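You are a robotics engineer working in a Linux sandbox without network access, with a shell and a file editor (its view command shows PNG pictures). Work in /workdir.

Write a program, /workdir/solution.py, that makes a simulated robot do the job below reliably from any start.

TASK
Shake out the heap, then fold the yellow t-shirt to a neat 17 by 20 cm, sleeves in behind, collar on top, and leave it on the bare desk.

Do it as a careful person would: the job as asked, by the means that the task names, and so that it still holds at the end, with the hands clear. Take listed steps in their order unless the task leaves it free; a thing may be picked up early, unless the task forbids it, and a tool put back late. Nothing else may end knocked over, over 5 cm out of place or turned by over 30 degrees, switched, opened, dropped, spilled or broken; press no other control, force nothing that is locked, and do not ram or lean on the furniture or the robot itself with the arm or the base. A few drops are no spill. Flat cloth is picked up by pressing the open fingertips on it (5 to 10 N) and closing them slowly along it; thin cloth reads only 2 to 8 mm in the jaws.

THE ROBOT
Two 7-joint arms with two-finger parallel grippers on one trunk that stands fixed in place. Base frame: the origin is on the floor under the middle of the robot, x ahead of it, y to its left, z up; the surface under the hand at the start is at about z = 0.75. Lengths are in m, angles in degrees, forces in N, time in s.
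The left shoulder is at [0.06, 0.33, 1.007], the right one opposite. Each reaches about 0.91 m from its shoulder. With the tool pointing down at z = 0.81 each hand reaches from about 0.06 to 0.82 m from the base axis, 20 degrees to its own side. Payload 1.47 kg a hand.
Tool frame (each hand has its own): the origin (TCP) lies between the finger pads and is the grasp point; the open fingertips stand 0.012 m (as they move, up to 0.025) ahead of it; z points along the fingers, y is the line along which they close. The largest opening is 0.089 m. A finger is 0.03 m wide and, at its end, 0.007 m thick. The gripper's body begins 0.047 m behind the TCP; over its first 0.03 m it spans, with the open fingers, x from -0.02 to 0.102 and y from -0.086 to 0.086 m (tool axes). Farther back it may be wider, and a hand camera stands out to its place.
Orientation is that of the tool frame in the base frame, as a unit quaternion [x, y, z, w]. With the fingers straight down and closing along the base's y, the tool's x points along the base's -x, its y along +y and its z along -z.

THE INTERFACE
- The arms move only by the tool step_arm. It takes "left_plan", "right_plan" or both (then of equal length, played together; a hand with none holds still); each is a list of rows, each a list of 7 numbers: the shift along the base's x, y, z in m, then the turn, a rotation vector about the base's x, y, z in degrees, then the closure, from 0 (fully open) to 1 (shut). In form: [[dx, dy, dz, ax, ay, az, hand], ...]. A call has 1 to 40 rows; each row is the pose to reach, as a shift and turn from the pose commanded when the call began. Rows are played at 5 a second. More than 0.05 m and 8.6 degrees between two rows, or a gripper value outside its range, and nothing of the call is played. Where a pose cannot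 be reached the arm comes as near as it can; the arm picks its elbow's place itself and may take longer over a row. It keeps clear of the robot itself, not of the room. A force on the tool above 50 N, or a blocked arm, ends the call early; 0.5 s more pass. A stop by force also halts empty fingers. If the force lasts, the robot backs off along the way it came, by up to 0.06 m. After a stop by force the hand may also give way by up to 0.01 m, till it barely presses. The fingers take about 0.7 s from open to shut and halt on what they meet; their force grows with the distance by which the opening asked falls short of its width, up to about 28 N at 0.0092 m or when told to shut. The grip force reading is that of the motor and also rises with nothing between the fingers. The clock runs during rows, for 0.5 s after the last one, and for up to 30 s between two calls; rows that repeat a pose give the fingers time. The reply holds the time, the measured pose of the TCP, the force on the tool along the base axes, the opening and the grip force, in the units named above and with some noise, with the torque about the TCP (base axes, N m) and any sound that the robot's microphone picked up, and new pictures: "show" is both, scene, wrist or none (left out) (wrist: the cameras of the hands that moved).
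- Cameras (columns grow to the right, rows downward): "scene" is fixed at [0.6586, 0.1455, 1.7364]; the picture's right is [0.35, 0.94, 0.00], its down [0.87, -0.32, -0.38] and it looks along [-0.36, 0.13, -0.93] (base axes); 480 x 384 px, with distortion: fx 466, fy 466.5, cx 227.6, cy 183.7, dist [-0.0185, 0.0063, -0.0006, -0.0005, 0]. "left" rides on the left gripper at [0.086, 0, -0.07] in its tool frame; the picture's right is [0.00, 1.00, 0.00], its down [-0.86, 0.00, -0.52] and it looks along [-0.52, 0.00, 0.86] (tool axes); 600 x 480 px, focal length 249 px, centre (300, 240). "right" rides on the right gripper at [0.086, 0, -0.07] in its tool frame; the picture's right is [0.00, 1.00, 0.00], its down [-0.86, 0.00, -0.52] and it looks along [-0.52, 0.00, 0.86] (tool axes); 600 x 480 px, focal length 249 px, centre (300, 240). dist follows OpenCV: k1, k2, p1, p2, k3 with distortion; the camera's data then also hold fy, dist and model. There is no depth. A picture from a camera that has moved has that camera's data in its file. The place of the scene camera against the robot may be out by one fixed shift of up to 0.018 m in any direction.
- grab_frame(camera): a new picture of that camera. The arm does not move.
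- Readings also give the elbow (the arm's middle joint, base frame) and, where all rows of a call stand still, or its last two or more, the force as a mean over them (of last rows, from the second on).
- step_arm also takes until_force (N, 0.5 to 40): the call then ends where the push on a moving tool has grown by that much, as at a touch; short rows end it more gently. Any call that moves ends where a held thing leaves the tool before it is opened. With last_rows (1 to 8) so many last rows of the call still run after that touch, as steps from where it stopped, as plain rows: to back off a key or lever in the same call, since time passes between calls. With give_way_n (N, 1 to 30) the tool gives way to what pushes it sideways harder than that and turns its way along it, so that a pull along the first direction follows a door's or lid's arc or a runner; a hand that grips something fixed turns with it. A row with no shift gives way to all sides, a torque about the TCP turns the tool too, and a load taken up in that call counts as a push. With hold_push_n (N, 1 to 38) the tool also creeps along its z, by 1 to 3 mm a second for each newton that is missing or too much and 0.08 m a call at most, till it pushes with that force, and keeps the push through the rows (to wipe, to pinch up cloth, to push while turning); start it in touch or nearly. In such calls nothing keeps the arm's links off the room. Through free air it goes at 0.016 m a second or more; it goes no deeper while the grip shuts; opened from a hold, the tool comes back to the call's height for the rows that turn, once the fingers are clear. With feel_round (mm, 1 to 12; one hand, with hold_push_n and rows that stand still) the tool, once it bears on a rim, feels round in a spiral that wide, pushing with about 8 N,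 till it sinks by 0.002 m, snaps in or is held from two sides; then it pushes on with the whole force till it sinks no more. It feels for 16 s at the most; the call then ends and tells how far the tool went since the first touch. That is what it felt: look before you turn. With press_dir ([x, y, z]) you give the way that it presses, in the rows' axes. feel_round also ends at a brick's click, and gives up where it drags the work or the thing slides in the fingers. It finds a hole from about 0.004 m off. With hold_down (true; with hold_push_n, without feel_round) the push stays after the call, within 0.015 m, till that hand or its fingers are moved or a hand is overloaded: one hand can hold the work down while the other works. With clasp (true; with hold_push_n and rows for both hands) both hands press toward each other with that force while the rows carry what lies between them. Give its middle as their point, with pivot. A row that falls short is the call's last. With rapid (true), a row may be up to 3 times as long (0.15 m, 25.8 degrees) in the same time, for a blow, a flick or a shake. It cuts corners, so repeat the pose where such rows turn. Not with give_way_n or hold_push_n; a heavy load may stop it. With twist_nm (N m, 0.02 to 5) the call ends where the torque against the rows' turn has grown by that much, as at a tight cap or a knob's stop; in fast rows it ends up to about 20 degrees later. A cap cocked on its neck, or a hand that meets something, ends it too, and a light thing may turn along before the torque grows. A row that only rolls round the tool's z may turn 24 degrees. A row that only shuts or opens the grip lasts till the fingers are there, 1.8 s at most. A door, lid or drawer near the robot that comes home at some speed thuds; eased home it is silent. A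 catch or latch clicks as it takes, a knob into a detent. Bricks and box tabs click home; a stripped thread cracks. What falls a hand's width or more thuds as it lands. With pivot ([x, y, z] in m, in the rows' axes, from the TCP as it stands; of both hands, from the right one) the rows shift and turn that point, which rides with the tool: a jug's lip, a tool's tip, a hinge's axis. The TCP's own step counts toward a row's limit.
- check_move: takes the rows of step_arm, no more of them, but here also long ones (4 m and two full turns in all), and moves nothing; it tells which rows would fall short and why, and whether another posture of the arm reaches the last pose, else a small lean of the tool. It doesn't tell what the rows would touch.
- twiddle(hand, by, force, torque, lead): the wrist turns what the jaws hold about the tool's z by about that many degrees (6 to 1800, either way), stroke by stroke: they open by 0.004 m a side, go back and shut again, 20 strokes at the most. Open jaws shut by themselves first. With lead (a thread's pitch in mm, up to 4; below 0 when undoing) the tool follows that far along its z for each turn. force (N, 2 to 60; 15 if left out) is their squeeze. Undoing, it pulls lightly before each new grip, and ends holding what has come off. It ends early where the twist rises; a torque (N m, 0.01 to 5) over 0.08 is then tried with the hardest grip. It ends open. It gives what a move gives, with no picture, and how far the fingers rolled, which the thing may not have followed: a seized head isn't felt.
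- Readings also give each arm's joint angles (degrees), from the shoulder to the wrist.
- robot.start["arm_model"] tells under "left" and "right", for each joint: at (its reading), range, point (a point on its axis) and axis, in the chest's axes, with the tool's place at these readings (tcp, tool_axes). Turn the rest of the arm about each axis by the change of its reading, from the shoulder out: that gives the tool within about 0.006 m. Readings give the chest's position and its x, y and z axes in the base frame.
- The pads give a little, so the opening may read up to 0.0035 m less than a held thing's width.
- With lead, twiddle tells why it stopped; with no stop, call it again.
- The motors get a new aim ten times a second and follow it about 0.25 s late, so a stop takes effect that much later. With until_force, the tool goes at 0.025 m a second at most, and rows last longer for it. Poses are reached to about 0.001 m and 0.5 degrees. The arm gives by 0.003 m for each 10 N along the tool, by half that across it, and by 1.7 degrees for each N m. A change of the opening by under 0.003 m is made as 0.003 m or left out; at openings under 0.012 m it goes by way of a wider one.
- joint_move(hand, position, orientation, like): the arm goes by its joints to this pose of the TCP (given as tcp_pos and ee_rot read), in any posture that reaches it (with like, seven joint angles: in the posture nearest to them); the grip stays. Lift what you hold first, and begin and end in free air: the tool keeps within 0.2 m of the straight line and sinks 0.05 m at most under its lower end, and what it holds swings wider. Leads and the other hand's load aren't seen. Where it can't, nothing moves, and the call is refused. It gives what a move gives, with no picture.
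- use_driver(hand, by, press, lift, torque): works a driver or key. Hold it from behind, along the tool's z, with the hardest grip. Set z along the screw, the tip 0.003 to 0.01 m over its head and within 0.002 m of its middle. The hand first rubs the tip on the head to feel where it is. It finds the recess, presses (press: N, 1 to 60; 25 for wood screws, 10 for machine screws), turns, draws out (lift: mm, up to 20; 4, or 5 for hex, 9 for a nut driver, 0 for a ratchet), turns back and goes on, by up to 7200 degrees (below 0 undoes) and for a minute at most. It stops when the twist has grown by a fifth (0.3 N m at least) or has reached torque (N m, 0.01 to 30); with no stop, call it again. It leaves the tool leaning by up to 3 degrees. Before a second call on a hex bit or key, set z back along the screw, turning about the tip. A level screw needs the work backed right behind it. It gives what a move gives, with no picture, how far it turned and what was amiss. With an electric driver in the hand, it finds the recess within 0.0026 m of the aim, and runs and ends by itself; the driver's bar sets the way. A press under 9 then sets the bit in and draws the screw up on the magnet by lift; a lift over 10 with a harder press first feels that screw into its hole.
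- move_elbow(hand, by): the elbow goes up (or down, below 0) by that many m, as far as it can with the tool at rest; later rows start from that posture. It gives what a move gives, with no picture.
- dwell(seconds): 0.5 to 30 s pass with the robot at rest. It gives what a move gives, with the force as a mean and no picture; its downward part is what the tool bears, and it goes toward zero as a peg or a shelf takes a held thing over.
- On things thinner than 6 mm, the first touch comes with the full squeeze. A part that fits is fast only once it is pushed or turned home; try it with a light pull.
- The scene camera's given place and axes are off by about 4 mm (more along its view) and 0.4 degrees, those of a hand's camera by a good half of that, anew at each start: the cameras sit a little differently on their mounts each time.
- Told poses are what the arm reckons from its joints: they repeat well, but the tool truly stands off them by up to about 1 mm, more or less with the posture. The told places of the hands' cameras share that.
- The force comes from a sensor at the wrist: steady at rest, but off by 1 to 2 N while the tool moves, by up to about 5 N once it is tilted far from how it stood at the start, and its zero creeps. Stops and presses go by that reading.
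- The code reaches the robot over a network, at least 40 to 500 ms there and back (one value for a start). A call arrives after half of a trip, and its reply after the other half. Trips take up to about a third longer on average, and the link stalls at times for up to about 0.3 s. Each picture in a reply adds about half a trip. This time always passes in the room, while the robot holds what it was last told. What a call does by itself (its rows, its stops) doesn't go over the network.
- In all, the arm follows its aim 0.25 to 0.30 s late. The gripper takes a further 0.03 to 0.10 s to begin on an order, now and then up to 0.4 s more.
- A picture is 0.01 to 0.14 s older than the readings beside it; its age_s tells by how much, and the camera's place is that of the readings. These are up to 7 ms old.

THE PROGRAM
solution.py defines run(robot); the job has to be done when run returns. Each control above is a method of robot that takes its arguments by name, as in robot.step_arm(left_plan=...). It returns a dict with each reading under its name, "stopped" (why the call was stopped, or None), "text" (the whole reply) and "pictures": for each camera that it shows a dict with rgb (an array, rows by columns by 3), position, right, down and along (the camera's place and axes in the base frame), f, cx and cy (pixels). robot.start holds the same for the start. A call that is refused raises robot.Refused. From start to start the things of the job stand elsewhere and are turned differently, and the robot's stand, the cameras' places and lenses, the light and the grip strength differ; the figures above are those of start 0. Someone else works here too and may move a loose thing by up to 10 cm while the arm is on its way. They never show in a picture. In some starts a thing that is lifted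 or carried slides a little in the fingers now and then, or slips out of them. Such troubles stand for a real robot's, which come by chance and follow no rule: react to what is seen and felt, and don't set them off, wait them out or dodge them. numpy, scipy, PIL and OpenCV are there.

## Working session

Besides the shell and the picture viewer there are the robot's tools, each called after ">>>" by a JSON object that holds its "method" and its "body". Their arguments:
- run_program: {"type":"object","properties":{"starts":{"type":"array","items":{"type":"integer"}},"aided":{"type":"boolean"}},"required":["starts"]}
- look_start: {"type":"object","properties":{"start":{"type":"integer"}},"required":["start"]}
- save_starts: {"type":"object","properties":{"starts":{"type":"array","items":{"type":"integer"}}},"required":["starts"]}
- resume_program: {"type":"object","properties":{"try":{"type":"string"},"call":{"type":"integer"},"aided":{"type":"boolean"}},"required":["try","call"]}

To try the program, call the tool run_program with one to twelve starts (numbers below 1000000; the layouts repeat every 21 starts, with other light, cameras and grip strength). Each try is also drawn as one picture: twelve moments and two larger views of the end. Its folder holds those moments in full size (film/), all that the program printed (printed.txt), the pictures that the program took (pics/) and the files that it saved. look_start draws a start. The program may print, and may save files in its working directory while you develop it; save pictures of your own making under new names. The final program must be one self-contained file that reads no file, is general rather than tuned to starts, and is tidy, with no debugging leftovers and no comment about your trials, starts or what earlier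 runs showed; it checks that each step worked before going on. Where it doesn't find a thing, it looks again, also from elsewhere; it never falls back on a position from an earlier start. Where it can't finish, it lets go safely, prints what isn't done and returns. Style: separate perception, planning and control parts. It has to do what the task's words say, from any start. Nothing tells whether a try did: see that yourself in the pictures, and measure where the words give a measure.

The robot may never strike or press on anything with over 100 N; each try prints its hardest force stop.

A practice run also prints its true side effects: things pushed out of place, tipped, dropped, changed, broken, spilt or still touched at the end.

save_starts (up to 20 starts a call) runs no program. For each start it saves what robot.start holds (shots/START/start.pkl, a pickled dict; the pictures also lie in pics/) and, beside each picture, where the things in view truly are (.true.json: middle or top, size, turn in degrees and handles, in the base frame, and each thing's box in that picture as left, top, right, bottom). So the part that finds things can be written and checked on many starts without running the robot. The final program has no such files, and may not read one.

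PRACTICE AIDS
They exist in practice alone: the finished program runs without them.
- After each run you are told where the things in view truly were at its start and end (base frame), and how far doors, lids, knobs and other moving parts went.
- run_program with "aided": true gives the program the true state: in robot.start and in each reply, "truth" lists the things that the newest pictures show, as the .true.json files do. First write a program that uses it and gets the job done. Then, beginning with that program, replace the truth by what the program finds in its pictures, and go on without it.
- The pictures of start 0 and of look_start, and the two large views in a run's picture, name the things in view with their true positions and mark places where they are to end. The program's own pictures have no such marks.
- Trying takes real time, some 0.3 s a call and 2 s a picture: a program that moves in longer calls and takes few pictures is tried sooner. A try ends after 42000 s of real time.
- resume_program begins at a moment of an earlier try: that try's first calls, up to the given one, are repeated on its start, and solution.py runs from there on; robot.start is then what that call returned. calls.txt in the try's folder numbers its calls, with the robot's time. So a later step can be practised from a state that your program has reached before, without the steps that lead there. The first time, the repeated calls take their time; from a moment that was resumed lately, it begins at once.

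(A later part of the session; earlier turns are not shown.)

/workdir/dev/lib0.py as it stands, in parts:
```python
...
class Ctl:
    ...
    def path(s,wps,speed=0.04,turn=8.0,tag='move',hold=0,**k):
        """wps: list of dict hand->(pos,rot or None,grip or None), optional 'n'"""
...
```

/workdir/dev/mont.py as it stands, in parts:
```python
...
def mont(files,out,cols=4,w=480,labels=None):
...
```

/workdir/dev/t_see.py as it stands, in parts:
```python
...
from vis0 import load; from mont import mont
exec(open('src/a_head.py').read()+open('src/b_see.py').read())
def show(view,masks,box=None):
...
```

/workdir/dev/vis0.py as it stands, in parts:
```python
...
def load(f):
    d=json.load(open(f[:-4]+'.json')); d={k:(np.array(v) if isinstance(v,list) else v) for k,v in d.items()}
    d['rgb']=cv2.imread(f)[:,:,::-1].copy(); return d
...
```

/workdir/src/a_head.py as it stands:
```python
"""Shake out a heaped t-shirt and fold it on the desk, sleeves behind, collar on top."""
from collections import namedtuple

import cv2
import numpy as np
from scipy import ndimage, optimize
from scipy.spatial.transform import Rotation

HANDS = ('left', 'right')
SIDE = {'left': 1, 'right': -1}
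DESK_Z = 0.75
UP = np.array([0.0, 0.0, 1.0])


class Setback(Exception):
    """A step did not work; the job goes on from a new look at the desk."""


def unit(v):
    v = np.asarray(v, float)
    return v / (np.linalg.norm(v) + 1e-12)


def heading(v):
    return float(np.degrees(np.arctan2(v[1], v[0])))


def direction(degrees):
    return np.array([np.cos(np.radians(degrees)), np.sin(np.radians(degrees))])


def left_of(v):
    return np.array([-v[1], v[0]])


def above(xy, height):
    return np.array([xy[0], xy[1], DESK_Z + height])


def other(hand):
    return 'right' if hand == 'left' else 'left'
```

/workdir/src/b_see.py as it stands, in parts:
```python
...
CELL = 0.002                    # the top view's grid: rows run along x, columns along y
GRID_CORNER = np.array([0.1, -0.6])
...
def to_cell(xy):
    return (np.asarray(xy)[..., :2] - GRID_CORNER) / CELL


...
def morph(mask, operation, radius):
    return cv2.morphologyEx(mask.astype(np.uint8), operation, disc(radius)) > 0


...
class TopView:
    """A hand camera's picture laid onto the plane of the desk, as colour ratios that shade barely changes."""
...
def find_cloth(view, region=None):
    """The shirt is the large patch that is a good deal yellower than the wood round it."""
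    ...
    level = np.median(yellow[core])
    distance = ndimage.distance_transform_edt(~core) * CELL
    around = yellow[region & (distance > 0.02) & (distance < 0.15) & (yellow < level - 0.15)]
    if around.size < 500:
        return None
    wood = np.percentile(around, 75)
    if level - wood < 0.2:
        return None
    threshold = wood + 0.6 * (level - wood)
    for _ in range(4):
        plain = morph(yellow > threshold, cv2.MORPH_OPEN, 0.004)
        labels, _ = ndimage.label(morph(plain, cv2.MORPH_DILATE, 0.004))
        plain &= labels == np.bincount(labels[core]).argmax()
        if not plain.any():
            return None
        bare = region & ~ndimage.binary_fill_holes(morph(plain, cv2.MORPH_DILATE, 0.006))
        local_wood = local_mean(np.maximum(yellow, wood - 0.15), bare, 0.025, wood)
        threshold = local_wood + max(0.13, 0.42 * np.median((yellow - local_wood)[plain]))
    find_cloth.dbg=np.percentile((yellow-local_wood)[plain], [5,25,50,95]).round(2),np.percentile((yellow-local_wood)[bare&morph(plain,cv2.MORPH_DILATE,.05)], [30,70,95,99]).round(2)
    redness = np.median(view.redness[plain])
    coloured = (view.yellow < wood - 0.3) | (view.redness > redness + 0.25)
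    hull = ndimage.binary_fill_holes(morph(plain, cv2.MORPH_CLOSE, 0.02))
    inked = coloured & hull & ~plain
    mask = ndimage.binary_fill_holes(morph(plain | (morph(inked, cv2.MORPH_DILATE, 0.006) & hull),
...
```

View /workdir/dev/m1.png

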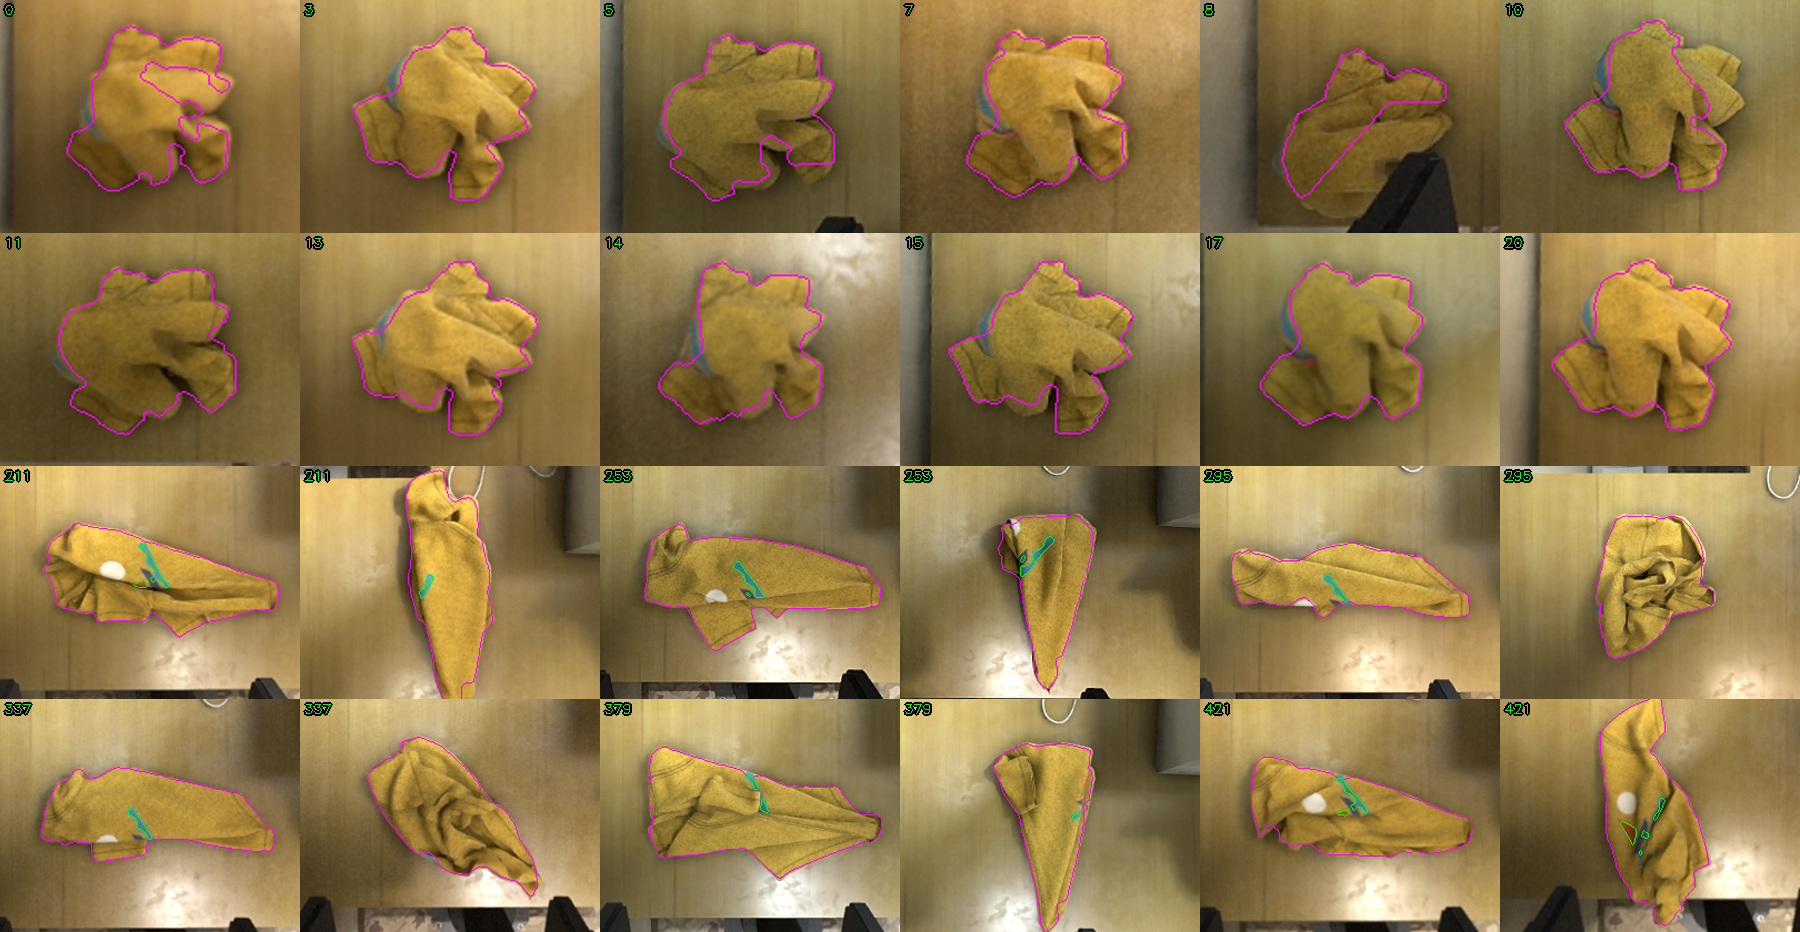

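```bash
cd /workdir; python3 - <<'E'
s=open('src/b_see.py').read()
s=s.replace("threshold = wood + 0.6 * (level - wood)","threshold = wood + 0.5 * (level - wood)")
s=s.replace("bare = region & ~ndimage.binary_fill_holes(morph(plain, cv2.MORPH_DILATE, 0.006))","bare = region & (yellow < threshold) & ~ndimage.binary_fill_holes(morph(plain, cv2.MORPH_DILATE, 0.006))")
s='\n'.join(l for l in s.split('\n') if '.dbg' not in l)
open('src/b_see.py','w').write(s)
E
cat > src/b_fit.py <<'E'


# The flat shirt in its own axes: along it from the hem toward the collar, then across it.
HALF_OUTLINE = np.array([(0, 0.13), (0.195, 0.13), (0.19, 0.17), (0.265, 0.215), (0.325, 0.11),
                         (0.355, 0.052), (0.375, 0.045)])
OUTLINE = np.vstack([HALF_OUTLINE, HALF_OUTLINE[::-1] * (1, -1)])
SHIRT_MIDDLE = np.array([0.19, 0.0])


class DistanceField:
    """Signed distance to the edge of a mask, below zero inside it."""

    def __init__(self, mask, corner):
        self.corner = np.asarray(corner)
        outside, inside = ndimage.distance_transform_edt(~mask), ndimage.distance_transform_edt(mask)
        self.field = CELL * np.where(mask, 0.5 - inside, outside - 0.5)

    @classmethod
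    def of_polygon(cls, polygon, margin=0.4):
        corner = polygon.min(0) - margin
        mask = np.zeros(((polygon.max(0) + margin - corner) / CELL).astype(int), np.uint8)
        cv2.fillPoly(mask, [np.round((polygon - corner)[:, ::-1] / CELL).astype(np.int32)], 1)
        return cls(mask > 0, corner)

    def __call__(self, points, order=1):
        cells = np.moveaxis((points - self.corner) / CELL, -1, 0)
        return ndimage.map_coordinates(self.field, cells, order=order, mode='nearest')


def resample(polygon, count):
    closed = np.vstack([polygon, polygon[:1]])
    along = np.r_[0, np.cumsum(np.linalg.norm(np.diff(closed, axis=0), axis=1))]
    stations = np.linspace(0, along[-1], count, endpoint=False)
    return np.column_stack([np.interp(stations, along, closed[:, i]) for i in (0, 1)])


SHIRT_FIELD = DistanceField.of_polygon(OUTLINE)
SHIRT_RIM = resample(OUTLINE, 90)


class Lie:
    """How the shirt lies: place and heading of its main part, and at most one crease over which the rest is turned."""

    def __init__(self, numbers):
        self.numbers = np.asarray(numbers, float)
        self.middle = self.numbers[:2]
        self.along = direction(np.degrees(self.numbers[2]))
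        self.across = left_of(self.along)
        self.creased = len(numbers) > 3
        if self.creased:
            self.normal, self.offset = direction(np.degrees(self.numbers[3])), self.numbers[4]
        self.error = self.worst = np.inf

    def beyond(self, xy):
        """How far a place on the desk lies past the crease."""
        return xy @ self.normal - self.offset if self.creased else np.full(np.shape(xy)[:-1], -np.inf)

    def mirrored(self, xy):
        return xy - 2 * self.beyond(xy)[..., None] * self.normal

    def spread(self, own):
        """Where a point of the shirt would lie with the crease opened."""
        return self.middle + (np.asarray(own) - SHIRT_MIDDLE) @ np.array([self.along, self.across])

    def place(self, own):
        xy = self.spread(own)
        return np.where(self.beyond(xy)[..., None] > 0, self.mirrored(xy), xy) if self.creased else xy

    def own(self, xy):
        return (xy - self.middle) @ np.array([self.along, self.across]).T + SHIRT_MIDDLE

    def layers(self, xy):
        """Signed distances from a place on the desk to the main part and to the turned part."""
        main = SHIRT_FIELD(self.own(xy))
        return main, SHIRT_FIELD(self.own(self.mirrored(xy))) if self.creased else np.full(main.shape, np.inf)

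    def misfit(self, rim, field):
        return np.r_[np.maximum(self.beyond(rim), np.minimum(*self.layers(rim))),
                     np.maximum(0, field(self.place(SHIRT_RIM)))]


def first_guesses(cloth, rim, crease, count):
    """The best few places and headings of the shirt on a coarse grid, for one crease or none."""
    steps = np.arange(-0.16, 0.161, 0.02)
    middles = cloth.centre + np.stack(np.meshgrid(steps, steps), -1).reshape(-1, 2)
    sides = [rim[::2]]
    if crease:
        turned = Lie([0, 0, 0, *crease])
        middles = middles[turned.beyond(middles) < 0.01]
        sides = [rim[turned.beyond(rim) < -0.015][::2]]
        sides.append(turned.mirrored(sides[0]))
    guesses = []
    for angle in np.radians(np.arange(0, 360, 10)):
        lie = Lie([0, 0, angle])
        gaps = np.min([SHIRT_FIELD(lie.own(side - middles[:, None]), order=0) for side in sides], axis=0)
        costs = np.minimum(np.abs(gaps), 0.04).mean(1)
        guesses.append((costs.min(), [*middles[costs.argmin()], angle, *crease]))
    return [numbers for _, numbers in sorted(guesses)[:count]]


def fit_lie(cloth, creased):
    """The lie of a flat or of a once creased shirt whose outline is nearest to the one seen."""
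    rim, field = resample(cloth.outline, 110), DistanceField(cloth.mask, GRID_CORNER)
    creases = [()]
    if creased:
        hull = cv2.approxPolyDP(cv2.convexHull(rim.astype(np.float32)), 0.012, True)[:, 0].astype(float)
        sides = sorted(zip(hull, np.roll(hull, -1, 0)), key=lambda side: -np.linalg.norm(side[1] - side[0]))[:4]
        normals = [left_of(unit(b - a)) * np.sign(left_of(b - a) @ (a - cloth.centre)) for a, b in sides]
        creases = [(np.radians(heading(n)), (rim @ n).max() - 0.004) for n in normals]
    fits = [optimize.least_squares(lambda numbers: Lie(numbers).misfit(rim, field), guess, loss='cauchy',
                                   f_scale=0.01, diff_step=1e-3, max_nfev=25)
            for crease in creases for guess in first_guesses(cloth, rim, crease, 6)]
    best = min(fits, key=lambda fit: fit.cost)
    lie = Lie(best.x)
    lie.error, lie.worst = float(np.sqrt(np.mean(best.fun ** 2))), float(np.abs(best.fun).max())
    return lie
E
cat > dev/t_fit.py <<'E'
import sys,glob,time; sys.path.insert(0,'dev')
from t_see import *
exec(open('src/b_fit.py').read())
def draw(V,c,lie,truth=None,half=(.27,.3)):
    im=V.rgb[:,:,::-1].astype(np.float32); im=np.clip(im*235/np.percentile(im,99.7),0,255).astype(np.uint8).copy()
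    im=cv2.resize(im,None,fx=2,fy=2,interpolation=cv2.INTER_CUBIC)
    px=lambda p: np.round(to_cell(p)[...,::-1]*2+.5).astype(np.int32)
    cv2.polylines(im,[px(c.outline)],True,(255,0,255),1)
    if lie is not None:
        R=resample(OUTLINE,400)
        for p,b in zip(px(lie.place(R)),lie.beyond(lie.spread(R))>0): cv2.circle(im,tuple(p),1,(255,255,0) if b else (0,255,0),-1)
    if truth:
        for p,k in zip(truth['own_corners']+[truth['neck']],'ABCDN'):
            cv2.circle(im,tuple(px(np.array(p))),4,(0,0,255) if k in 'AB' else (255,0,0) if k in 'CD' else (255,255,255),-1)
    a,b=(2*to_cell(c.centre-half)).astype(int),(2*to_cell(c.centre+half)).astype(int)
    im=cv2.copyMakeBorder(im,300,300,300,300,cv2.BORDER_CONSTANT)[a[0]+300:b[0]+300,a[1]+300:b[1]+300]
    return im[::-1,::-1].copy()
if __name__=='__main__':
    ims=[];L=[]
    for f in ['runs/006_start22/pics/025_left.png','runs/006_start22/pics/025_right.png','runs/006_start22/pics/027_left.png']:
        V=TopView(load(f)); c=find_cloth(V)
        for cr in (False,True):
            t=time.time(); lie=fit_lie(c,cr); ims.append(draw(V,c,lie)); L.append(f'{lie.error:.4f} {lie.worst:.3f} {time.time()-t:.1f}s')
    mont(ims,'dev/m1.png',3,560,L)
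E
python3 dev/t_fit.py
```

```text
(no output)
```

View /workdir/dev/m1.png

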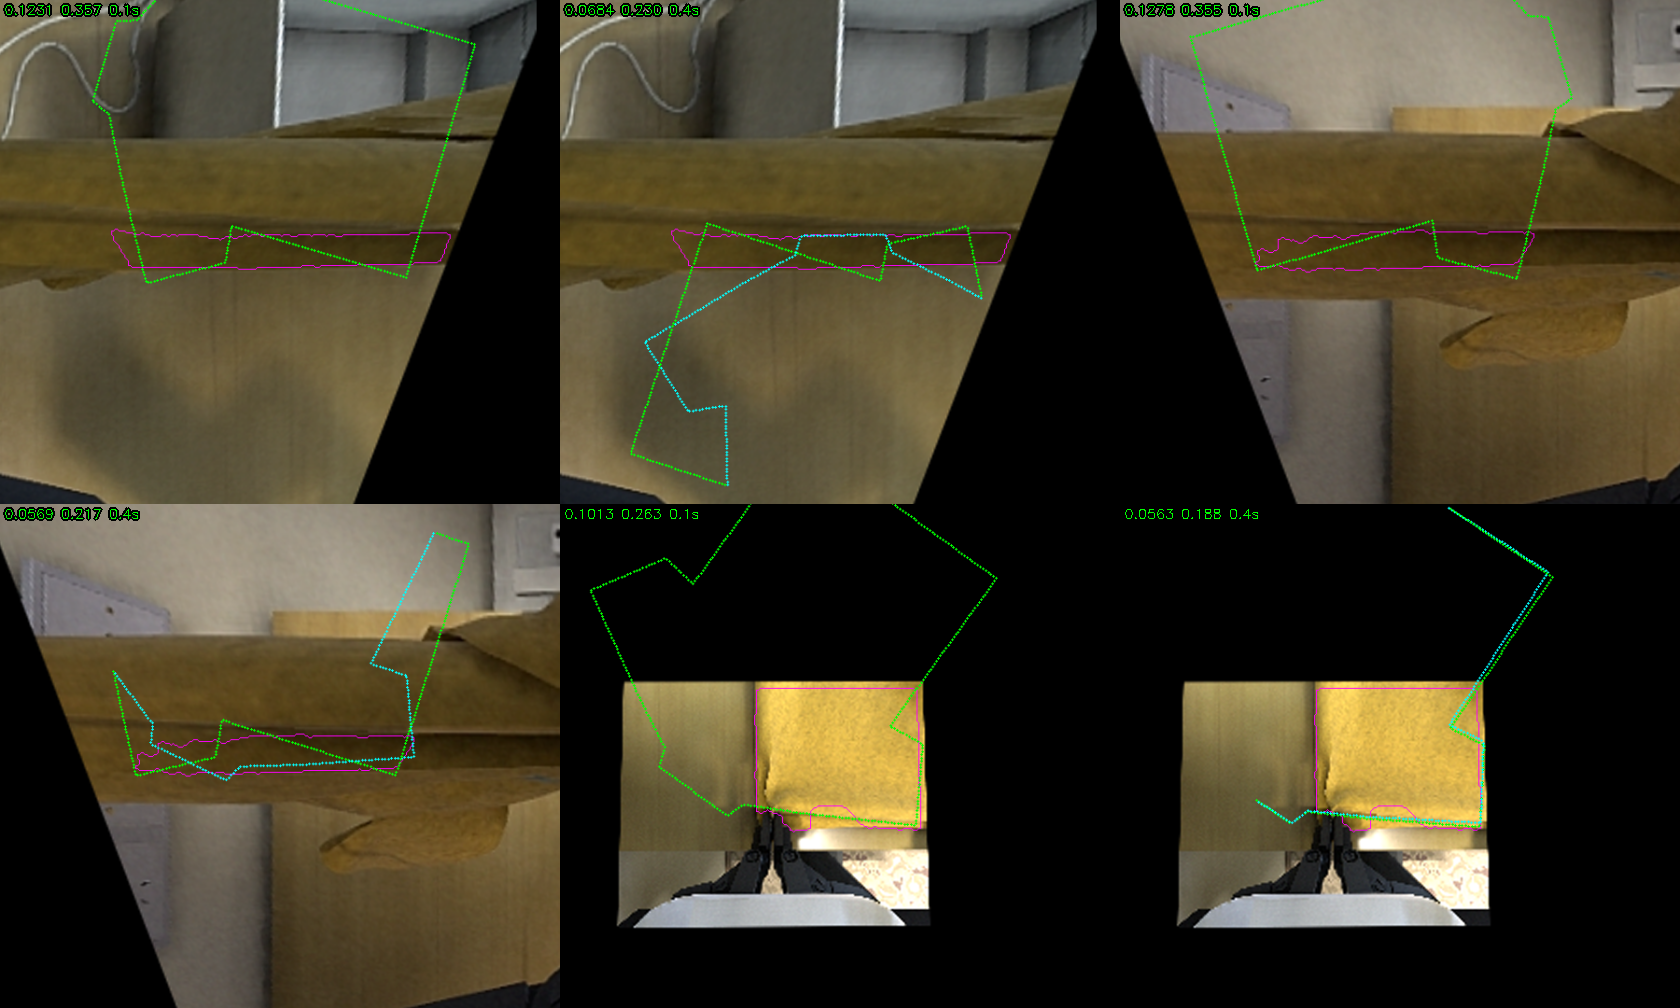

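```bash
cd /workdir; sed -i "s/f_scale=0.01, diff_step=1e-3, max_nfev=25/f_scale=0.01, x_scale=[1, 1, 5, 5, 1][:len(guess)], max_nfev=25/" src/b_fit.py; ls runs/007_start22/pics/*left.png | tr '\n' ' '; sed -i "s#for f in \[.*#for f in ['runs/006_start22/pics/029_left.png','runs/006_start22/pics/029_right.png',sorted(glob.glob('runs/007_start22/pics/*left.png'))[-1]]:#" dev/t_fit.py; python3 dev/t_fit.py
```

```text
runs/007_start22/pics/033_left.png runs/007_start22/pics/042_left.png runs/007_start22/pics/050_left.png runs/007_start22/pics/058_left.png 
```

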